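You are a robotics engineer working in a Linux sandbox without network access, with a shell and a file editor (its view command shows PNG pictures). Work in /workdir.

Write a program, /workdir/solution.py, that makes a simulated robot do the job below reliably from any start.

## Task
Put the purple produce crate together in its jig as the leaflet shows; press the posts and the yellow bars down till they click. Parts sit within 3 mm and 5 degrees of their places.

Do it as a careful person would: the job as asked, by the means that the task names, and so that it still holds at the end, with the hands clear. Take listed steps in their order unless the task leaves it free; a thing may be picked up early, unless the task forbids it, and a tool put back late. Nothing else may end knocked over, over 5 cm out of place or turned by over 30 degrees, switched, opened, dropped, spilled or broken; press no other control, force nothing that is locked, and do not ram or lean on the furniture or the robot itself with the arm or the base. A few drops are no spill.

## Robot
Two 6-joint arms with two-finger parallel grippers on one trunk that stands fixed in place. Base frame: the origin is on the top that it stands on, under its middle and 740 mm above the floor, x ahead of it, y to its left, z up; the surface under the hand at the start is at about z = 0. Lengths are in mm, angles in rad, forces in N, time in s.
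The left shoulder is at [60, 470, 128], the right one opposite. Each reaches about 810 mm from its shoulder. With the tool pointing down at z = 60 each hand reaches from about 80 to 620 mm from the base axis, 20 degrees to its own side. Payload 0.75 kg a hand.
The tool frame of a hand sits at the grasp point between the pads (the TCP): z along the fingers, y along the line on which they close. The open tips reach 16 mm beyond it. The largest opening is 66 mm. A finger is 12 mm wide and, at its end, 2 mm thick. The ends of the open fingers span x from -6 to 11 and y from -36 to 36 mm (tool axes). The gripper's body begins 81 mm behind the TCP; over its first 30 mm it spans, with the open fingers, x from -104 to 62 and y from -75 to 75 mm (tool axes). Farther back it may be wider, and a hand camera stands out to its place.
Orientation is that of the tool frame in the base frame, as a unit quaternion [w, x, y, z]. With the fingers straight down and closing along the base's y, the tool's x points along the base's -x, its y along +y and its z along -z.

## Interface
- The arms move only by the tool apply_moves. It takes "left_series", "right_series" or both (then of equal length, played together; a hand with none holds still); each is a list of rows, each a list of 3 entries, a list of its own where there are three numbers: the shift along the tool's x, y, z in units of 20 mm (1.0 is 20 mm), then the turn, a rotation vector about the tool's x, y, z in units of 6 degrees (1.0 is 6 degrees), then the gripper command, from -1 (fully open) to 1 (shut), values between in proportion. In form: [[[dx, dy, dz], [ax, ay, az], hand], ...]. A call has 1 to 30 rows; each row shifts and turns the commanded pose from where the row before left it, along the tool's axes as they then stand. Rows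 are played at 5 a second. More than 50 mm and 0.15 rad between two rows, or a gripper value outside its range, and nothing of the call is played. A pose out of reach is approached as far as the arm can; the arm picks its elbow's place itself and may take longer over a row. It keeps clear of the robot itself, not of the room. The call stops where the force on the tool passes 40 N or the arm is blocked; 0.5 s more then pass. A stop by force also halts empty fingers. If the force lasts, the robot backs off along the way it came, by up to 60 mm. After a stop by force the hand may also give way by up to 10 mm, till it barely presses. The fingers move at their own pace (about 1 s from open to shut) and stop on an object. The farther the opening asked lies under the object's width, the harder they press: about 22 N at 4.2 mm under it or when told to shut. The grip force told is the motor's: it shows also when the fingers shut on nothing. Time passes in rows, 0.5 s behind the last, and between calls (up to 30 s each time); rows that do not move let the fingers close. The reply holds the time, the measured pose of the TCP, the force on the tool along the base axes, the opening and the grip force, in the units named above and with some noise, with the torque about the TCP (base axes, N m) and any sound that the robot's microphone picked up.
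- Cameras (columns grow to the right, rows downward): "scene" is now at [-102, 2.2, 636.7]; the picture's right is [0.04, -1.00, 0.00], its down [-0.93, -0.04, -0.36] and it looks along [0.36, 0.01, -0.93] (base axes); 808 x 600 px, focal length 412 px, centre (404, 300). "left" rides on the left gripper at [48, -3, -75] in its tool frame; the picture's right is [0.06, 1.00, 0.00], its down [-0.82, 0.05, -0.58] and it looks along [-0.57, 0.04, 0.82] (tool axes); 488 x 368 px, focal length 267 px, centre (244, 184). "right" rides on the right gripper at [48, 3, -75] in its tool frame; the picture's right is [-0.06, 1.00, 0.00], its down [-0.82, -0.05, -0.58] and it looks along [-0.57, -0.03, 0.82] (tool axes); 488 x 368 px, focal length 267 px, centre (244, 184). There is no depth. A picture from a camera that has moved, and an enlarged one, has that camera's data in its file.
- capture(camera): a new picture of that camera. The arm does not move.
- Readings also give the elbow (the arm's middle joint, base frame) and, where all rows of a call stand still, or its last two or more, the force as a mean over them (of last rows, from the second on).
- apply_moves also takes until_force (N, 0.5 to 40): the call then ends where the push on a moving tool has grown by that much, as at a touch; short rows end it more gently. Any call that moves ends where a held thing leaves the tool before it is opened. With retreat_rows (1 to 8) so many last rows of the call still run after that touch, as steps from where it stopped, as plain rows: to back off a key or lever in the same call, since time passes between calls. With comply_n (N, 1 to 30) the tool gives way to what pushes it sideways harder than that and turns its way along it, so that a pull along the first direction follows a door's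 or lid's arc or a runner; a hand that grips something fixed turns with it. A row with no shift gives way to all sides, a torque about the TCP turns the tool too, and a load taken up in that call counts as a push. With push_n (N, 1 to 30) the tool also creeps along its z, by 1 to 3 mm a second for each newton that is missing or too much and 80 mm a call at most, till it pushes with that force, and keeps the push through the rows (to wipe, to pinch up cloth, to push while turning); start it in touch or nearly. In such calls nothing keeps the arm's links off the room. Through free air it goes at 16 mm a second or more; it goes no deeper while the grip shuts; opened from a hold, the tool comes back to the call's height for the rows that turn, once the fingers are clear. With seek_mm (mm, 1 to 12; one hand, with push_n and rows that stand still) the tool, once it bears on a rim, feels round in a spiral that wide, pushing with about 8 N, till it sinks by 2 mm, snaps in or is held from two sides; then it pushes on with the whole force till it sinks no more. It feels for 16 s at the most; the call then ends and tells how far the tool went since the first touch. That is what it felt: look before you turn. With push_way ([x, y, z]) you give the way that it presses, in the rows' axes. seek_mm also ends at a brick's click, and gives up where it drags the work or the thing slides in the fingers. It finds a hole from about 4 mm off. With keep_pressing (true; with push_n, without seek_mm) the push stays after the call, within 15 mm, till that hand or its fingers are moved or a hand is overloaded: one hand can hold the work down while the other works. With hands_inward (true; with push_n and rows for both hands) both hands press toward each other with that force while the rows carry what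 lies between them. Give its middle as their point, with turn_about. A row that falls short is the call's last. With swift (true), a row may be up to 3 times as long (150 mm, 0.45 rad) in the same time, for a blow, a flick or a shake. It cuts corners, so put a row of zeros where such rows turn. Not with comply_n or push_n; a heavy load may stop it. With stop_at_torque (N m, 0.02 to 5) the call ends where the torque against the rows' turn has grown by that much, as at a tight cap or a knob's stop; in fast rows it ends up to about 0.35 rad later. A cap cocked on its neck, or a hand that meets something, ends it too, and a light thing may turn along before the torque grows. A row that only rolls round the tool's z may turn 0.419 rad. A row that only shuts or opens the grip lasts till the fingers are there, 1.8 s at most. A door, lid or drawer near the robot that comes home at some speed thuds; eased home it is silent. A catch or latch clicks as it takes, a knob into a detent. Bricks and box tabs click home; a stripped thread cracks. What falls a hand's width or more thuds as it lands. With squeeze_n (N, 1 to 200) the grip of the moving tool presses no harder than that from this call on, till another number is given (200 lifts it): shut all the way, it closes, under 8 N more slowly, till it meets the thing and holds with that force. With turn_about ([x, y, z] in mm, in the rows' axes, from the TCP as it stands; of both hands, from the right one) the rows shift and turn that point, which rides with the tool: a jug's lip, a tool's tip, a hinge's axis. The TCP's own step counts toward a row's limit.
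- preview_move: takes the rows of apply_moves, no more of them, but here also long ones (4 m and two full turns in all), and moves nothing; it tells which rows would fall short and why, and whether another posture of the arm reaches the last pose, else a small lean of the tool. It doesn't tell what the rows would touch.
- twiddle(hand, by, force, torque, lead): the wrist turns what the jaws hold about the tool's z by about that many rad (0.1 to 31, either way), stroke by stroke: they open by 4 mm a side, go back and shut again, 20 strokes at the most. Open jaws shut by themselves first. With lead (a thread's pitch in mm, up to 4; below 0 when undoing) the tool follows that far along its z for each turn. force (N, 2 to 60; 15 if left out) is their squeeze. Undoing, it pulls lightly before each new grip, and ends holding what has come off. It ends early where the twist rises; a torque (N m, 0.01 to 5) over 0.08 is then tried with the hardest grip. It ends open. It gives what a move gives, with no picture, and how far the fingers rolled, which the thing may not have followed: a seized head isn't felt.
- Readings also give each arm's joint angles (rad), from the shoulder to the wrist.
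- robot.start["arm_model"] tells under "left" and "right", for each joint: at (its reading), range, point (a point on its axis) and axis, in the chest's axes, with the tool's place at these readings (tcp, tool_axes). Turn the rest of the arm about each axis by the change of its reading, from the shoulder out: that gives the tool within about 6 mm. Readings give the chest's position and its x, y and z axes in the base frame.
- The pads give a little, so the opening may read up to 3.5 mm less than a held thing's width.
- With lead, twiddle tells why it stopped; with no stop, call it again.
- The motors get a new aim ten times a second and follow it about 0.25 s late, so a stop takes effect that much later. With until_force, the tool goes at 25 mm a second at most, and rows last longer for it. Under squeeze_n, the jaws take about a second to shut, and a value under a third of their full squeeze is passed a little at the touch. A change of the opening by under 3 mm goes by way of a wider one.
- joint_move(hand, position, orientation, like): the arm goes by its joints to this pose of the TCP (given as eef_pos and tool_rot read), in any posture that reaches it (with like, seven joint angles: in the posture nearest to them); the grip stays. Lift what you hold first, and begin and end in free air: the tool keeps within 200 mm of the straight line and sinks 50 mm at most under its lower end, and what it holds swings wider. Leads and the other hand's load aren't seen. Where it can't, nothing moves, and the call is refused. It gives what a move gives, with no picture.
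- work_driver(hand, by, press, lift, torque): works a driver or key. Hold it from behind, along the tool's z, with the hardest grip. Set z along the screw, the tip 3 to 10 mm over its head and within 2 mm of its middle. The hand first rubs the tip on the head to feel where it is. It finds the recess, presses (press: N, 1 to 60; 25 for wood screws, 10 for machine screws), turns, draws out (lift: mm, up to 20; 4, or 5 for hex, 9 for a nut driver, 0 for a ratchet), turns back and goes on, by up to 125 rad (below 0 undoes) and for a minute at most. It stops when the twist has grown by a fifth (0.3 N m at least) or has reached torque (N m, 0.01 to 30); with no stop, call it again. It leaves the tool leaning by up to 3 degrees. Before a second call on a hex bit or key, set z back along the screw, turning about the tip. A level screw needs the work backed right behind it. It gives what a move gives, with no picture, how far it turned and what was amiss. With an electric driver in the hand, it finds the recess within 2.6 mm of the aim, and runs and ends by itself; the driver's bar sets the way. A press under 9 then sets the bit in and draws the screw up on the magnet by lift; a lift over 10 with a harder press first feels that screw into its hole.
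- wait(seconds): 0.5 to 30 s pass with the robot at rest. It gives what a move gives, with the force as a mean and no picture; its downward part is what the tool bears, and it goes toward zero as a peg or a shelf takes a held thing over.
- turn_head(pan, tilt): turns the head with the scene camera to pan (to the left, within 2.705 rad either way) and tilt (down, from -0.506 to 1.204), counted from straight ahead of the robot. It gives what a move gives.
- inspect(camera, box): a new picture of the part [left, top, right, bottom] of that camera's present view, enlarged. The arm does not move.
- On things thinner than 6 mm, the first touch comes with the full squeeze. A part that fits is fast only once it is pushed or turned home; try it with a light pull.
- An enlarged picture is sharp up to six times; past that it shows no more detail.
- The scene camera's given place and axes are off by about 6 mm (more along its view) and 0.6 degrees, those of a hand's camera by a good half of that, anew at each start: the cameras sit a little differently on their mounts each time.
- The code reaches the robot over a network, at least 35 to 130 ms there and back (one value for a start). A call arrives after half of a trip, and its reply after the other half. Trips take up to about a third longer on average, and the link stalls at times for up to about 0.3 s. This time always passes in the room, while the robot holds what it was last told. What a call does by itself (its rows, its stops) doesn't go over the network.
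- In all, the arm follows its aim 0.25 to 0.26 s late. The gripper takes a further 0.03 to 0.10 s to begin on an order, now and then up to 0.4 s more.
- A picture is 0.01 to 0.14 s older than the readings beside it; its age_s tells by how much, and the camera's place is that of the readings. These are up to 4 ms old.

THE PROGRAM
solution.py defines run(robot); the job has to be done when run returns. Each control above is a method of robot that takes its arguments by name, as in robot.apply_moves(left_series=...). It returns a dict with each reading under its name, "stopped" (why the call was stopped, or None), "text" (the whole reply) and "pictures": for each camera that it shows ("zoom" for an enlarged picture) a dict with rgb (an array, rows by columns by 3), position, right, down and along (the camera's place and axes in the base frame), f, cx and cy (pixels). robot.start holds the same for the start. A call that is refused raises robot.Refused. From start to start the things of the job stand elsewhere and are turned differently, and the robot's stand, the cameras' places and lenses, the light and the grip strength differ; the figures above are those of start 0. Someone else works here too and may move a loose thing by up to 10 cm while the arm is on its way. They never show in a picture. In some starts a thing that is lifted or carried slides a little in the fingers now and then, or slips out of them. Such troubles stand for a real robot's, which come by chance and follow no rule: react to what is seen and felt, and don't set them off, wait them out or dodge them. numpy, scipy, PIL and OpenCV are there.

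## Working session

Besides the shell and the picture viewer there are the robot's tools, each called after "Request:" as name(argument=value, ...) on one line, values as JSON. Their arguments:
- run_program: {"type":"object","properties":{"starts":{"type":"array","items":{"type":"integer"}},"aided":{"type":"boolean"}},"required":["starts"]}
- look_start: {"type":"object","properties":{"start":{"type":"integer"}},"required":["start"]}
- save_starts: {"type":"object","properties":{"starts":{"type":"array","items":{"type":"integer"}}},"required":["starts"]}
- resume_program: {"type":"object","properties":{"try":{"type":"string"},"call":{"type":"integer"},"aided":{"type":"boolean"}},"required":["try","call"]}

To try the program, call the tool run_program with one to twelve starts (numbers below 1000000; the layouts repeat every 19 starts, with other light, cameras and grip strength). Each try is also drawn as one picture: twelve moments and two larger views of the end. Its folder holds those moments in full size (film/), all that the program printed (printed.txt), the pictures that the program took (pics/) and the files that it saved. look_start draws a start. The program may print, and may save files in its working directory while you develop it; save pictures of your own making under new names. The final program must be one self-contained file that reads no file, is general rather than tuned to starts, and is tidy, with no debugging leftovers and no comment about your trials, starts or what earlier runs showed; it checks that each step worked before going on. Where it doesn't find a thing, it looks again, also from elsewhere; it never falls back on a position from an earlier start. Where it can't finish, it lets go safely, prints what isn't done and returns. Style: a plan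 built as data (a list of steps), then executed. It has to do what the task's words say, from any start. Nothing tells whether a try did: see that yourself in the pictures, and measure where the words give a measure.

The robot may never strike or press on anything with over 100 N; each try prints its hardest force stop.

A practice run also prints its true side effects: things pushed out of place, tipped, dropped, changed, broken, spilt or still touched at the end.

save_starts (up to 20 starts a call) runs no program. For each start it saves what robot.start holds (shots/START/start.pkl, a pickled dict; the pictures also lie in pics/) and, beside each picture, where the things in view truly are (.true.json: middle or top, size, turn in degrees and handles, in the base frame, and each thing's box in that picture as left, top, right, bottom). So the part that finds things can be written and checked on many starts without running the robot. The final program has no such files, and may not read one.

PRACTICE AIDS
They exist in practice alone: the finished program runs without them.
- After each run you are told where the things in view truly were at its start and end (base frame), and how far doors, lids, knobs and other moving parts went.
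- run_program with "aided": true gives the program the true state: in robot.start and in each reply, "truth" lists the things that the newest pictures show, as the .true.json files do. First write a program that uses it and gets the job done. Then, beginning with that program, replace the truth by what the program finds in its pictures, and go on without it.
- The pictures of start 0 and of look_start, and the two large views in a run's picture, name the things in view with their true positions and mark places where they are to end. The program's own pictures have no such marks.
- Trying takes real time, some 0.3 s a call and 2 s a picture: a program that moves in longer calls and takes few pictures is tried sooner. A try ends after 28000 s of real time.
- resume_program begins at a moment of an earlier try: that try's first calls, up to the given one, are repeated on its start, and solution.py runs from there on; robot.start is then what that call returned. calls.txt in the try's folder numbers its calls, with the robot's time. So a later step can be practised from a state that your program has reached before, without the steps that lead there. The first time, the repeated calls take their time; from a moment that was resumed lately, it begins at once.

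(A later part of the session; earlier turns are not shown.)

```bash
cd /workdir; cat src/c_fit.py
```

```text
# ---------------------------------------------------------------- pictures

class View:
    """A picture with its lens; `told` is the camera's pose as the robot reads it."""

    def __init__(self, picture):
        self.rgb = np.asarray(picture["rgb"])
        self.f = float(picture["f"])
        self.centre = np.array([picture["cx"], picture["cy"]], float) - 0.5
        axes = np.column_stack([picture["right"], picture["down"], picture["along"]])
        self.told = pose(picture["position"], Rotation.from_matrix(axes).as_matrix())
        self.size = np.array(self.rgb.shape[1::-1])
        self.tone = cv2.GaussianBlur(np.sqrt(self.rgb.astype(np.float32) + 8) * 16, (0, 0), 0.7)

    def pixels(self, points):
        """Pixels of points that are given in the camera's frame."""
        return points[..., :2] / np.maximum(points[..., 2:], 1.0) * self.f + self.centre

    def rays(self, pixels):
        flat = (np.asarray(pixels, float) - self.centre) / self.f
        return np.concatenate([flat, np.ones_like(flat[..., :1])], -1)

    def on_level(self, camera, pixels, z):
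        """Where the rays of these pixels meet the level z."""
        way = self.rays(pixels) @ camera[:3, :3].T
        return camera[:3, 3] + way * ((z - camera[2, 3]) / way[..., 2:])

    def inside(self, pixels, margin=0):
        return np.all((pixels >= margin) & (pixels <= self.size - 1 - margin), -1)


def sample(image, pixels):
    flat = pixels.reshape(len(pixels), -1, 2).astype(np.float32)
    values = cv2.remap(image, flat, None, cv2.INTER_LINEAR, borderMode=cv2.BORDER_REPLICATE)
    return values.reshape(pixels.shape[:-1] + image.shape[2:])


def entry(eye, ways, boxes, grow=0.0):
    """At how many times its length each ray enters one of the boxes (rows of low and high corner)."""
    ways = np.float32(np.where(np.abs(ways) < 1e-9, 1e-9, ways).T.copy()[:, None])
    a = np.float32(boxes[:, 0] - grow - eye).T[..., None] / ways
    b = np.float32(boxes[:, 1] + grow - eye).T[..., None] / ways
    enter, leave = np.minimum(a, b).max(0), np.maximum(a, b).min(0)
    return np.where((enter < leave) & (leave > 0), enter, 1e4).min(0)


def blocked(eye, points, boxes, grow=0.0):
    return entry(eye, points - eye, boxes, grow) < 1


class Sight:
    """One shape in one picture.  `camera` and `body` name poses; `cover` lists
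    (shape, pose name) of what may stand in front of it."""

    def __init__(self, view, camera, shape, body, cover=(), weight=1.0, solid=True):
        self.view, self.camera, self.shape, self.body = view, camera, shape, body
        self.cover, self.weight, self.solid = cover, weight, solid

    def choose(self, poses):
        """Picks the points of the shape's edges that the camera can see."""
        seen = inv(poses[self.camera]) @ poses[self.body]
        eye = inv(seen)[:3, 3]
        scale = self.view.f / max(np.linalg.norm(eye), 60.0)
        points, ways, darks = self.shape.edge_points(eye, np.clip(11 / scale, 1.5, 8.0))
        local = carry(seen, points)
        keep = self.view.inside(self.view.pixels(local), 5) & (local[:, 2] > 15)
        keep &= np.linalg.norm(np.cross(ways, points - eye), axis=1) > 0.2 * np.linalg.norm(points - eye, axis=1)
        if self.solid:
            keep &= ~blocked(eye, points, self.shape.boxes, -0.45)
        for shape, name in self.cover:
            into = inv(poses[name]) @ poses[self.body]
            keep &= ~blocked(carry(into, eye), carry(into, points), shape.boxes, shape.halo)
        self.points, self.ways, self.darks = points[keep], ways[keep], darks[keep]
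        self.runs = np.eye(3)[np.abs(self.ways).argmax(1)]  # the axis along which each point's edge runs

    def project(self, poses):
        seen = inv(poses[self.camera]) @ poses[self.body]
        local = carry(seen, self.points)
        at = self.view.pixels(local)
        along = self.view.pixels(carry(seen, self.points + 0.1 * self.ways)) - at
        along /= np.linalg.norm(along, axis=1, keepdims=True) + 1e-12
        return seen, local, at, along, along[:, ::-1] * [1, -1]

    def search(self, poses, reach):
        """Finds the steps in tone across each edge point, within `reach` pixels."""
        self.choose(poses)
        if not len(self.points):
            return
        seen, _, at, along, across = self.project(poses)
        darker = np.sum((self.view.pixels(carry(seen, self.points + 0.1 * self.darks)) - at) * across, 1)
        steps = np.arange(-int(reach) - 3, int(reach) + 4)
        grid = (at[:, None, None] + across[:, None, None] * steps[:, None, None]
                + along[:, None, None] * np.array([-3.0, -1.5, 0, 1.5, 3.0])[:, None])
        profile = sample(self.view.tone, grid).mean(2)
        slope = (profile[:, 2:] - profile[:, :-2]) / 2
        grey = slope @ np.array([0.3, 0.5, 0.2], np.float32)
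        strength = np.sqrt(grey ** 2 + 0.5 * ((slope - grey[..., None]) ** 2).mean(2))
        strength *= darker[:, None] * grey <= 0
        left, mid, right = strength[:, :-2], strength[:, 1:-1], strength[:, 2:]
        near = cv2.dilate(strength.astype(np.float32), np.ones((1, 7), np.uint8))[:, 1:-1]
        peak = (mid > left) & (mid >= right) & (mid > 0.45 * near)
        where = steps[2:-2] + 0.5 * (left - right) / np.minimum(left - 2 * mid + right, -1e-6) * peak
        self.trust = peak * np.clip((mid - 0.7) / 3.0, 0, 1)
        self.found = where + np.sum(at * across, 1)[:, None]
        self.across = across

    def misses(self, poses, width):
        """How far each point lies from its edge in pixels, and what that is worth."""
        seen, local, at, _, _ = self.project(poses)
        gaps = self.found - np.sum(at * self.across, 1)[:, None]
        worth = self.trust / (1 + (gaps / width) ** 2) ** 2
        best = worth.argmax(1)
        index = np.arange(len(best))
        return seen, local, gaps[index, best], worth[index, best]

    def equations(self, poses, width):
        seen, local, gap, worth = self.misses(poses, width)
        depth = local[:, 2:]
        pull = np.column_stack([self.across, -np.sum(self.across * local[:, :2], 1) / depth[:, 0]]) * self.view.f / depth
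        own = pull @ seen[:3, :3]
        slopes = {self.camera: -np.hstack([pull, np.cross(local, pull)]),
                  self.body: np.hstack([own, np.cross(self.points, own)])}
        return slopes, gap, worth * self.weight / (2 * max(width, 1.0)) ** 2

    def tally(self, poses):
        """For the edges along each axis: how many points the picture bears out, and how many are in view."""
        self.search(poses, 4)
        worth = self.misses(poses, 1.5)[3] if len(self.points) else np.zeros(0)
        return np.array([worth @ self.runs, self.runs.sum(0)])

    def match(self, poses):
        return matches([self], poses)[self.body]


def fair_shares(counts):
    """Weights by which a few short edges across count as much as many long ones along."""
    return np.minimum(counts, 30) / np.maximum(counts, 1)


def matches(sights, poses, fair=True, least=10):
    """For each thing, the share of its visible edges (of `least` points at least) that the pictures bear out."""
    sums, shares = {}, {}
    for sight in sights:
        sums[sight.body] = sums.get(sight.body, 0) + sight.tally(poses)
    for name, (good, counts) in sums.items():
        weights = fair_shares(counts) if fair else np.ones(3)
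        shares[name] = good @ weights / max(counts @ weights, least)
    return shares


def spread(mm, degrees):
    """Inverse variances of a pose that is known to within so much."""
    sigma = np.r_[np.broadcast_to(mm, 3), np.broadcast_to(degrees, 3) * DEG]
    return np.diag(1 / sigma ** 2)


RIGID = spread(0.01, 0.001)


def adjoint(a):
    axes, p = a[:3, :3], a[:3, 3]
    cross = np.array([[0, -p[2], p[1]], [p[2], 0, -p[0]], [-p[1], p[0], 0]])
    return np.block([[axes, cross @ axes], [np.zeros((3, 3)), axes]])


def fit(poses, free, sights, ties=(), reaches=(12, 6, 3)):
    """Moves the free poses until the shapes' edges lie on those of the pictures.

    A tie (a, b, expected, weights) says that pose b, seen from pose a (None for
    the base), is about `expected`.  Returns the poses and their covariance."""
    poses = dict(poses)
    slot = {name: slice(6 * i, 6 * i + 6) for i, name in enumerate(free)}
    count = 6 * len(free)
    for reach in reaches:
        for sight in sights:
            sight.search(poses, reach)
        for width in (0.7, 0.5, 0.35, 0.3):
            normal, pull = np.eye(count) * 1e-6, np.zeros(count)
            for sight in sights:
                if len(sight.points):
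                    slopes, gap, worth = sight.equations(poses, max(width * reach, 0.8))
                    rows = np.zeros((len(gap), count))
                    for name in slopes.keys() & slot.keys():
                        rows[:, slot[name]] = slopes[name]
                    normal += rows.T @ (rows * worth[:, None])
                    pull += rows.T @ (gap * worth)
            for a, b, expected, weights in ties:
                now = poses[b] if a is None else inv(poses[a]) @ poses[b]
                rows = np.zeros((6, count))
                if b in slot:
                    rows[:, slot[b]] = np.eye(6)
                if a in slot:
                    rows[:, slot[a]] = -adjoint(inv(now))
                normal += rows.T @ weights @ rows
                pull += rows.T @ weights @ offset(now, expected)
            step = np.linalg.solve(normal, pull)
            for name in free:
                poses[name] = nudge(poses[name], step[slot[name]])
    return poses, np.linalg.inv(normal)


@lru_cache(4)
def edge_maps(view, blur):
    """For each of eight directions, how near each pixel is to an edge across it."""
    dx, dy = (cv2.Sobel(view.tone, cv2.CV_32F, a, 1 - a, scale=0.125) for a in (1, 0))
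    maps = []
    for angle in np.arange(8) * np.pi / 8:
        c, s = np.float32(np.cos(angle)), np.float32(np.sin(angle))
        across, along = np.abs(dx * c + dy * s).max(2), np.abs(dy * c - dx * s).max(2)
        edge = np.clip((across - 1.5 * along - 0.7) / 4, 0, 1)
        wide = cv2.dilate(edge, np.ones((int(blur) | 1,) * 2, np.uint8))
        maps.append(cv2.GaussianBlur(wide, (0, 0), blur / 2) - 0.6 * cv2.GaussianBlur(wide, (0, 0), 3 * blur))
    return np.array(maps)


def hunt(sights, poses, name, trials, blur=3.0, keep=4):
    """The best few of many trial values of one pose, judged by the edges."""
    trials = np.array(trials)
    scores = np.zeros(len(trials))
    for sight in sights:
        sight.choose(poses)
        if not len(sight.points):
            continue
        maps = edge_maps(sight.view, blur)
        thin = np.concatenate([index[::1 + len(index) // 100] for index in map(np.flatnonzero, sight.runs.T)])
        points, ways, shares = sight.points[thin], sight.ways[thin], sight.runs[thin] @ fair_shares(sight.runs[thin].sum(0))
        if name == sight.camera:
            seen = np.linalg.inv(trials) @ poses[sight.body]
        else:
            seen = inv(poses[sight.camera]) @ trials
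        for part in np.array_split(np.arange(len(trials)), 1 + len(trials) // 1000):
            axes = seen[part, :3, :3].transpose(0, 2, 1)
            local = points @ axes + seen[part, None, :3, 3]
            at = sight.view.pixels(local)
            along = sight.view.pixels(local + 0.1 * ways @ axes) - at
            bins = np.round(np.arctan2(along[..., 0], -along[..., 1]) * 8 / np.pi).astype(int) % 8
            x, y = np.clip(np.round(at), 0, sight.view.size - 1).astype(int).transpose(2, 0, 1)
            scores[part] += (maps[bins, y, x] * sight.view.inside(at)) @ shares
    best = []
    for index in np.argsort(-scores)[:300]:
        if all(np.linalg.norm(offset(b, trials[index]) * [1, 1, 1, 200, 200, 200]) > 7 for b in best):
            best.append(trials[index])
            if len(best) == keep:
                break
    return best


def around(centre, *spans):
    """Poses on a grid about a pose; each span is (axis 0 to 5, half width, step)."""
    grids = np.meshgrid(*[np.arange(-round(w / s), round(w / s) + 1) * s for _, w, s in spans])
    steps = np.zeros((grids[0].size, 6))
    for (axis, _, _), grid in zip(spans, grids):
        steps[:, axis] = grid.ravel()
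    return centre @ moves(steps)


def colour_mask(view, colour):
    hue, saturation, value = cv2.split(cv2.cvtColor(cv2.GaussianBlur(view.rgb, (0, 0), 1.0), cv2.COLOR_RGB2HSV))
    return {"purple": (hue > 122) & (hue < 150) & (saturation > 70) & (value > 20),
            "yellow": (hue > 18) & (hue < 34) & (saturation > 130) & (value > 70),
            "wood": (hue > 6) & (hue < 20) & (saturation > 85) & (value > 40),
            "black": (saturation < 110) & (value < 85)}[colour].astype(np.uint8)


def blobs(view, camera, colour, z, least, gap=5):
    """The patches of a colour, as points on the level z; the largest first.
    Those within `gap` pixels of each other count as one."""
    mask = cv2.morphologyEx(colour_mask(view, colour), cv2.MORPH_OPEN, np.ones((2, 2), np.uint8))
    count, labels = cv2.connectedComponents(cv2.dilate(mask, np.ones((gap, gap), np.uint8)))
    labels *= mask
    found = []
    for label in range(1, count):
        points = view.on_level(camera, np.argwhere(labels == label)[:, ::-1], z)
        area = np.sum((np.linalg.norm(points - camera[:3, 3], axis=1) / view.f) ** 2)
        if area > least and np.abs(points[:, :2].mean(0) - (200, 0)).max() < 600:
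            found.append((area, points))
    return [points for _, points in sorted(found, key=lambda item: -item[0])]


def coloured(view, camera, trials, points, colour):
    """For each trial pose, the share of these points of the thing that show the colour."""
    mask = cv2.GaussianBlur(colour_mask(view, colour).astype(np.float32), (0, 0), 1.5)
    seen = (inv(camera) @ trials).astype(np.float32)
    shares = []
    for part in np.array_split(seen, 1 + len(seen) // 4000):
        at = view.pixels(np.float32(points) @ part[:, :3, :3].transpose(0, 2, 1) + part[:, None, :3, 3])
        shares.append((sample(mask, at) * view.inside(at)).mean(1))
    return np.concatenate(shares)


def joined(sights, poses, name):
    """One shape, in the frame of the pose `name`, of all the edge points that these sights see."""
    edges = []
    for sight in sights:
        sight.choose(poses)
        into = inv(poses[name]) @ poses[sight.body]
        edges += [edge(*carry(into, (p - 0.2 * w, p + 0.2 * w))) for p, w in zip(sight.points, sight.ways)]
    return Shape(edges)


def distinct(trials, landmarks, count):
    """The first few trials whose landmarks, in any order, differ by some millimetres."""
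    kept = []
    for trial in trials:
        marks = landmarks(trial)
        if all(np.linalg.norm(marks[:, None] - old, axis=2).min(1).max() > 8 for _, old in kept):
            kept.append((trial, marks))
            if len(kept) == count:
                break
    return [trial for trial, _ in kept]



class Clue:
    """What a picture tells of where a stray part of some colour can be.

    `things` lists the shape, pose and colour of all that is known to be there;
    `before` is a picture from the same place, taken before the part strayed."""

    def __init__(self, view, camera, colour, things, before=None):
        self.view, self.camera = view, camera
        pixels = np.stack(np.meshgrid(*[np.arange(0.5, length, 2) for length in view.size]), -1)
        ways = view.rays(pixels).reshape(-1, 3) @ camera[:3, :3].T
        depths = np.array([entry(carry(inv(place), camera[:3, 3]), ways @ place[:3, :3], shape.boxes, 1.5) for shape, place, _ in things])
        alike = np.array([other == colour for _, _, other in things])[depths.argmin(0)] & (depths.min(0) < 2000)
        self.depth, alike = (cv2.resize(np.float32(values).reshape(pixels.shape[:2]), view.size, interpolation=cv2.INTER_NEAREST)
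                             for values in (depths.min(0), alike))
        alike = cv2.dilate(alike, np.ones((5, 5), np.uint8)) > 0
        if before is None:
            worth = np.where(alike, 0, 0.3 if colour == "black" else 0.6)
        else:
            change = np.clip((np.abs(view.tone - before.tone).max(2) - 5) / 8, -0.3, 1)
            worth = np.where(alike, np.minimum(change, 0.5), change if colour == "black" else 1)
        shown = cv2.morphologyEx(colour_mask(view, colour), cv2.MORPH_CLOSE, np.ones((5, 5), np.uint8))
        self.worth = cv2.GaussianBlur(np.float32(np.where(shown, worth, -1)), (0, 0), 1.2)

    def seeds(self, count, chance):
        """Points over the table, at any likely height, that lie behind promising pixels."""
        pixels = np.argwhere(self.worth > 0.2)[:, ::-1]
        if not len(pixels):
            return np.zeros((0, 3))
        points = self.view.on_level(self.camera, chance.choice(pixels, 8 * count), chance.triangular(0, 10, 140, (8 * count, 1)))
        return points[over_table(points)][:count]

    def scores(self, trials, points, normals):
        """How much of what is promising each trial pose covers, less what it should not cover."""
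        seen = np.float32(inv(self.camera) @ trials)
        axes = seen[:, :3, :3].transpose(0, 2, 1)
        local = points @ axes + seen[:, None, :3, 3]
        area = np.maximum(-np.sum(normals @ axes * local, 2), 0) / np.linalg.norm(local, axis=2)
        at = self.view.pixels(local)
        shown = self.view.inside(at) & (sample(self.depth, at) > local[..., 2] - 8)
        return np.sum(area * np.where(shown, sample(self.worth, at), -0.05), 1)


def over_table(points):
    return (np.abs(points[:, 0] - 220) < 300) & (np.abs(points[:, 1]) < 600)


def fit_outline(clues, shape):
    """Poses at which a shape covers what the clues point to, the best first, by climbing from many random ones."""
    chance, (points, normals) = np.random.default_rng(0), shape.facets()

    def scores(trials):
        lowest = (trials[:, 2, :3] @ points.T).min(1) + trials[:, 2, 3]
        parts = np.array_split(trials, 1 + len(trials) // 3000)
        return (sum(np.concatenate([clue.scores(part, points, normals) for part in parts]) for clue in clues)
                + np.minimum(lowest + 2, 0) / 40 - np.maximum(lowest, 0) / 1500)

    seeds = np.vstack([clue.seeds(2000, chance) for clue in clues])
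    if not len(seeds):
        return []
    flat = Rotation.from_euler("xz", np.column_stack([chance.integers(0, 2, len(seeds)) * np.pi / 2, chance.uniform(0, np.pi, len(seeds))]))
    trials = moves(np.vstack([np.hstack([seeds, turns.as_rotvec()]) for turns in (flat, Rotation.random(len(seeds), random_state=0))]))
    trials = trials[np.argsort(-scores(trials))[:80]]
    for count, size in zip((80, 80, 80, 60, 60, 40, 40, 30, 30, 30, 30, 30), np.geomspace(18, 1.5, 12)):
        steps = chance.normal(size=(count, 50, 6)) * size * np.r_[[1] * 3, [DEG] * 3] * chance.uniform(0.2, 1, (count, 50, 1))
        steps[:, 0] = 0
        young = trials[:count, None] @ moves(steps.reshape(-1, 6)).reshape(count, 50, 4, 4)
        worth = scores(young.reshape(-1, 4, 4)).reshape(count, 50)
        trials = young[np.arange(count), worth.argmax(1)][np.argsort(-worth.max(1))]
    note('outline', np.sort(worth.max(1))[::-5])
    return distinct(trials, lambda trial: carry(trial, shape.corners() - shape.middle()), 5)
```

```bash
cd /workdir; cat src/d_arm.py
```

```text
# ---------------------------------------------------------------- the arms

DOWN = pose(axes=np.diag([-1.0, 1.0, -1.0]))
JOINTS = [0, 1, 3, 4, 5, 6]
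EMPTY = 0.5  # fingers that have shut to less than this hold nothing


class Chain:
    """The joints of one arm, as the robot describes them."""

    def __init__(self, model, chest):
        self.at = np.array(model["at"])[JOINTS]
        self.limits = np.array(model["range"])[JOINTS]
        self.points = carry(chest, np.array(model["point"])[JOINTS])
        axes = np.array(model["axis"])[JOINTS] @ chest[:3, :3].T
        self.axes = axes / np.linalg.norm(axes, axis=1, keepdims=True)
        self.tool = chest @ pose(model["tcp"], Rotation.from_matrix(np.array(model["tool_axes"]).T).as_matrix())

    def forward(self, angles):
        """The tool's pose, and each joint's point and axis."""
        moved, points, axes = np.eye(4), [], []
        for point, axis, change in zip(self.points, self.axes, angles - self.at):
            points.append(moved[:3, :3] @ point + moved[:3, 3])
            axes.append(moved[:3, :3] @ axis)
            spin = rot(axis * change)
            moved = moved @ pose(point - spin @ point, spin)
        return moved @ self.tool, np.array(points), np.array(axes)

    def jacobian(self, angles):
        """The tool's pose, and its shift and turn (own axes) for each joint."""
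        tool, points, axes = self.forward(angles)
        return tool, np.vstack([(np.cross(axes, tool[:3, 3] - points) @ tool[:3, :3]).T, (axes @ tool[:3, :3]).T])

    def weights(self, angles):
        """The arm's weight about each joint, roughly, in N m."""
        tool, points, axes = self.forward(angles)
        masses = (((points[1] + points[2]) / 2, 0.8, 1), ((points[2] + points[4]) / 2, 0.9, 2), (carry(tool, (-10, 0, -120)), 1.0, 5))
        return np.array([sum(kg * np.cross(Z, at - points[j]) @ axes[j] for at, kg, last in masses if last >= j) / 100 for j in range(6)])

    def solve(self, goal, angles):
        """Joint angles for a pose of the tool, near the given ones, or None."""
        angles = np.array(angles, float)
        for _ in range(40):
            tool, jacobian = self.jacobian(angles)
            miss = offset(tool, goal)
            if np.linalg.norm(miss * [1, 1, 1, 200, 200, 200]) < 0.01:
                return angles
            step = np.linalg.lstsq(jacobian, miss, rcond=None)[0]
            angles += step * min(1.0, 0.4 / np.abs(step).max())
        return None


class Trouble(Exception):
    """A step that did not work out."""


class Arm:
    """One arm.  Poses are true poses of the tool, as far as the pictures have
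    shown them; `command` alone is in the robot's own terms."""

    SLACK = np.array([0.012, 0.026, 0.028, 0.006, 0.016, 0.016])  # spans the joints' friction, rad

    def __init__(self, robot, side, both):
        self.robot, self.side, self.sign, self.both = robot, side, 1 if side == "left" else -1, both
        start = robot.start
        self.chain = Chain(start["arm_model"][side], pose(start["chest position"], np.array(start["chest axes"]).T))
        self.heard = ""
        self.note(start)
        self.command, self.adrift, self.grip = self.read, True, -1.0
        self.mount = inv(self.read @ shift(x=2.7)) @ View(start["pictures"][side]).told
        self.load, self.hold = None, np.eye(4)  # the part in the fingers and its pose there
        # Errors of the joints' zeros, of the tool's place on the wrist and of the shoulder's place.
        self.errors = np.eye(18)[6] * 2.7
        self.doubt = np.diag(np.r_[np.array([1.5, 1.5, 1.5, 3, 3, 3]) * DEG, 2, 2, 3, [0.4 * DEG] * 3,
                                   5, 5, 1, 0.1 * DEG, 0.1 * DEG, 0.6 * DEG] ** 2)
        self.local = np.eye(4)
        self.trim = np.zeros((2, 6))  # what this arm's joints add to the usual lag, falling and rising

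    # -- what the readings and the pictures say

    def note(self, reply):
        w, x, y, z = reply[self.side + "_tool_rot"]
        self.read = pose(reply[self.side + "_eef_pos"], Rotation.from_quat([x, y, z, w]).as_matrix())
        joints = np.array(reply[self.side + "_joint angles"])[JOINTS]
        solved = self.chain.solve(self.read, joints)
        self.angles = joints if solved is None or np.abs(solved - joints).max() > 0.05 else solved
        self.opening = reply[self.side + "_opening"]
        self.force = np.array(reply[self.side + "_wrist_force"])
        self.reply = reply

    def model(self, angles, errors):
        return nudge(nudge(np.eye(4), errors[12:]) @ self.chain.forward(angles + errors[:6])[0], errors[6:12])

    def pose_at(self, angles):
        return self.model(angles, self.errors) @ self.local

    @property
    def other(self):
        return next(arm for arm in self.both.values() if arm is not self)

    @property
    def tool(self):
        return self.pose_at(self.angles)

    def forearm(self):
        points = self.chain.forward(self.angles)[1]
        along = (points[4] - points[2]) / np.linalg.norm(points[4] - points[2])
        across = np.cross(Z, along) / np.linalg.norm(np.cross(Z, along))
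        return pose(points[2], np.column_stack([across, np.cross(along, across), along]))

    def lowest(self, tool):
        """How low the hand or its load reaches with the tool at this pose."""
        points = [hand_skin(40)] + ([carry(self.hold, shape_of(self.load).corners())] if self.load else [])
        return carry(tool, np.vstack(points))[:, 2].min()

    def clear(self, tool, height):
        """The pose raised, if need be, till nothing reaches below this height."""
        return shift(z=max(height - self.lowest(tool), 0)) @ tool

    def slopes(self):
        here = self.model(self.angles, self.errors)
        return np.column_stack([offset(here, self.model(self.angles, self.errors + 1e-5 * e)) / 1e-5 for e in np.eye(18)])

    def uncertainty(self):
        slopes = self.slopes()
        return slopes @ self.doubt @ slopes.T + np.linalg.inv(spread(1.5, 0.5))

    def learn(self, tool, covariance):
        """Takes in where a picture shows the tool to be now."""
        slopes = self.slopes()
        gain = self.doubt @ slopes.T @ np.linalg.inv(self.uncertainty() + covariance)
        self.errors = self.errors + gain @ offset(self.model(self.angles, self.errors), tool)
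        self.doubt = self.doubt - gain @ slopes @ self.doubt
        self.local = inv(self.model(self.angles, self.errors)) @ tool

    def angles_for(self, goal, near=None):
        """Motor angles that put the tool at the goal, or None."""
        bare = inv(nudge(np.eye(4), self.errors[12:])) @ goal @ inv(self.local) @ inv(nudge(np.eye(4), self.errors[6:12]))
        angles = self.chain.solve(bare, self.guess(bare) if near is None else near + self.errors[:6])
        if angles is None:
            return None
        angles = angles - self.errors[:6]
        if near is None:
            angles[5] = wrap(angles[5])
        low, high = self.chain.limits.T
        return angles if np.all((angles > low + 0.08) & (angles < high - 0.08)) else None

    def guess(self, goal):
        """A rough posture with the elbow up and the forearm not turned over."""
        wrist = carry(goal, (0, 0, -200)) - self.chain.points[1]
        angles = np.array([np.arctan2(wrist[1], wrist[0]) * np.sign(self.chain.axes[0, 2]), 0.0, 1.7, 0.0, 1.45, 0.0])
        angles[5] = offset(self.chain.forward(angles)[0], goal)[5] * np.sign(self.chain.axes[5] @ self.chain.tool[:3, 2])
        return angles

    def strain(self, goal):
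        """How awkward a pose is for the arm: near 0 if it is easy, infinite if out of reach."""
        angles = self.angles_for(goal)
        if angles is None or angles[4] < 0.2:
            return np.inf
        points = self.chain.forward(angles)[1]
        reach = np.linalg.norm(points[4] - points[1])
        excess = [(reach - 530) / 35, (230 - reach) / 30, (0.7 - angles[4]) / 0.25, (angles[4] - 1.9) / 0.15,
                  (abs(angles[5]) - 2.4) / 0.3, abs(angles[5]) / 8, abs(angles[3]) / 1.2]
        return float(np.sum(np.maximum(excess, 0) ** 2))

    # -- moving

    def lag(self, angles, way):
        """How far each joint's command must lie beyond its aim, for sag and friction, coming this way (-1 to 1)."""
        weight = self.chain.weights(angles)
        sag = -weight * (0, 2.3, 2.4, 13, 12, 0)
        friction = (5.5, 3.7, 2.5, 2, 2.5, 5.5) + 1.05 * np.abs(weight)
        return (sag + way * friction) / 1000 + (self.trim[0] * (1 - way) + self.trim[1] * (1 + way)) / 2

    def adapt(self, target, way, share):
        """Takes a share of what the joints missed their target by into their lag."""
        self.trim[(way > 0).astype(int), np.arange(6)] += share * np.abs(way) * np.clip(target - self.angles, -0.012, 0.012)
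        self.trim = np.clip(self.trim, -0.015, 0.015)

    def take_reply(self, reply):
        """Any stop makes the robot take both hands' measured poses as the commanded ones."""
        self.heard += str(reply.get("heard") or "") + " "
        if reply.get("heard") or reply.get("stopped"): note('   said', said(reply))  # DEV
        for arm in self.both.values():
            arm.note(reply)
            if reply["stopped"]:
                arm.command, arm.adrift = arm.read, True
        return reply["stopped"]

    @property
    def latched(self):
        """Whether the part in the fingers was heard to snap in, and not to pop out again."""
        return self.load is not None and self.heard.rfind("snap") > self.heard.rfind("pop")

    def play(self, commands, **options):
        """Sends commanded poses, a row each.  Returns why it stopped, or None."""
        for first in range(0, len(commands), 30):
            rows = []
            for command in commands[first:first + 30]:
                step = offset(self.command, command)
                rows.append([(step[:3] / 20).tolist(), (step[3:] / (6 * DEG)).tolist(), float(self.grip)])
                self.command = command
            stopped = self.take_reply(self.robot.apply_moves(**{self.side + "_series": rows}, **options))
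            if self.load and self.opening < EMPTY:
                raise Trouble(f"{self.load} slipped out of the {self.side} hand")
            if stopped:
                return stopped
        return None

    def anchor(self):
        """Rows are relative; this tells the robot outright what the commanded pose is."""
        lag = self.commanded() - self.angles
        if self.adrift or np.any(lag < self.lag(self.angles, -1) - 0.012) or np.any(lag > self.lag(self.angles, 1) + 0.012):
            note('   anchor', self.side, self.adrift, 1000 * lag)
            command = self.read
            try:
                self.take_reply(self.robot.joint_move(hand=self.side, position=self.reply[self.side + "_eef_pos"],
                                                      orientation=self.reply[self.side + "_tool_rot"],
                                                      like=self.reply[self.side + "_joint angles"]))
            except self.robot.Refused:
                note('REFUSED anchor')
                return
            self.command, self.adrift = command, False

    def commanded(self):
        angles = self.chain.solve(self.command, self.angles)
        return self.angles if angles is None else angles

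    def line(self, start, end, pace):
        """Commands between two postures; the tool goes straight and turns as the joints do."""
        a, b = self.chain.forward(start)[0], self.chain.forward(end)[0]
        count = int(max(np.linalg.norm(b[:3, 3] - a[:3, 3]) / pace, np.abs(end - start).max() / 0.1)) + 1
        while True:
            commands = [a]
            for share in np.arange(1, count + 1) / count:
                turned = self.chain.forward(start + share * (end - start))[0]
                commands.append(pose(a[:3, 3] + share * (b[:3, 3] - a[:3, 3]), turned[:3, :3]))
            if max(np.linalg.norm(offset(p, q)[3:]) for p, q in zip(commands, commands[1:])) < 0.14:
                return commands[1:]
            count += 1 + count // 4

    def go(self, *goals, pace=30.0, high=False):
        """Through free air to these poses, one after the other; if `high`, rather above them than below."""
        commands, angles = [], self.commanded()
        for goal in goals:
            end = self.angles_for(goal)
            if end is None:
                raise Trouble(f"the {self.side} arm cannot reach {np.round(goal[:3, 3])}")
            end += self.lag(end, np.array([0, -1, -1, 0, 0, 0]) if high else np.clip((end - angles) / 0.03, -1, 1))
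            commands += self.line(angles, end, pace)
            before = angles  # DEV
            angles = end
        stopped = self.play(commands)
        if not stopped: laglog(self, 2 * np.sign(angles - before) * (np.abs(angles - before) > 0.06), angles); note('   go', (self.tool - goals[-1])[:3, 3])  # DEV
        if stopped:
            raise Trouble(stopped)

    def travel(self, goal):
        """Across to a pose, turning about the upright so that a load stays level."""
        self.anchor()
        start, end = self.tool, self.angles_for(goal)
        way = []
        if end is not None:
            swing = (end - self.angles)[[0, 5]] @ np.sign(self.chain.axes[[0, 5], 2])
            yaw = swing + wrap(yaw_of(goal @ inv(start)) - swing)
            rest = rotvec(inv(turn(z=yaw) @ start) @ goal)
            for share in (0.25, 0.5, 0.75):
                axes = (turn(z=yaw * share) @ start @ turn(*rest * share))[:3, :3]
                way.append(self.clear(pose(start[:3, 3] + share * (goal[:3, 3] - start[:3, 3]), axes), CLEAR + 14))
        self.go(*[p for p in way if self.strain(p) < 10], goal, high=True)

    def glide(self, goal, pace=4.0, free=True, strict=True):
        """Straight to a pose nearby, first taking up the friction of the joints that reverse."""
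        start, end = self.angles, self.angles_for(goal, self.angles)
        if end is None:
            raise Trouble(f"the {self.side} arm cannot reach {np.round(goal[:3, 3])}")
        way = np.sign(end - start) * (np.abs(end - start) > 0.004)
        first, last = (at + np.where(way, self.lag(at, way), self.commanded() - start) for at in (start, end))
        stopped = self.play([self.chain.forward(first)[0]] + self.line(first, last, pace))
        miss = offset(goal, self.tool); note('   glide', miss[:3], miss[3:] / DEG, way.astype(int), 1000 * (last - self.angles), self.force)  # DEV
        if free and not stopped: laglog(self, way, last)  # DEV
        if stopped and strict:
            raise Trouble(stopped)
        if free and not stopped:
            self.adapt(end, way, 0.25)

    def settle(self, goal, within=0.5, rounds=5, point=(0, 0, 0)):
        """Brings the tool closely to a pose nearby.  Every joint comes in from
        the side from which it would go on downward, so that friction acts alike each time."""
        target = self.angles_for(goal, self.angles)
        lower = self.angles_for(shift(z=-10) @ goal, self.angles)
        if target is None or lower is None:
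            raise Trouble(f"the {self.side} arm cannot reach {np.round(goal[:3, 3])}")
        way = np.where(lower >= target - 0.002, 1, -1)
        lead = way * self.SLACK
        for count in range(rounds):
            if self.latched:
                raise Trouble(f"the {self.side} hand's load is fast")
            aim = target + self.lag(target, way)
            back = self.line(self.commanded(), aim - 1.2 * lead, 15.0)
            stopped = self.play(back + [self.chain.forward(aim - share * lead)[0] for share in (1.2, 0.6, 0.25, 0.08, 0, 0)])
            miss = offset(goal @ shift(*point), self.tool @ shift(*point))
            laglog(self, way, aim); note('   settle', miss[:3], miss[3:] / DEG, way, 1000 * (aim - self.angles), self.force)  # DEV
            if stopped or np.linalg.norm(miss[:3]) > 9:
                raise Trouble(f"something is in the {self.side} hand's way")
            self.adapt(target, way, (0.55, 0.45, 0.4)[min(count, 2)])
            if np.linalg.norm(miss[:3] * (1, 1, 0.4)) < within and np.linalg.norm(miss[3:]) < within * DEG:
                break

    def relax(self):
        """Takes a push off: the command goes back to where the arm is."""
        self.play(self.line(self.commanded(), self.angles + self.lag(self.angles, 0), 4.0))

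    def rise(self, height):
        """Straight up, till the readings show the hand and its load above this height."""
        for _ in range(4):
            lack = height - self.lowest(self.tool)
            if lack < 3:
                return
            self.play([shift(z=z) @ self.command for z in np.linspace(0, lack + 3, int(lack / 15) + 3)[1:]])
        raise Trouble(f"the {self.side} hand does not come up")

    def open_to(self, opening):
        """Sets the opening that the fingers take during the next move."""
        self.grip = max(1 - opening / 33, -1.0)

    def fingers(self, opening):
        self.open_to(opening)
        self.play([self.command])

    def park(self):
        """Out of the way, with the hand's camera watching the crate from the side."""
        goal = shift(265, 400 * self.sign, 270) @ turn(z=-self.sign * np.pi / 2) @ DOWN @ turn(y=-30 * DEG)
        if np.linalg.norm(offset(goal, self.tool) * (1, 1, 1, 200, 200, 200)) > 25:
            self.travel(goal)
```

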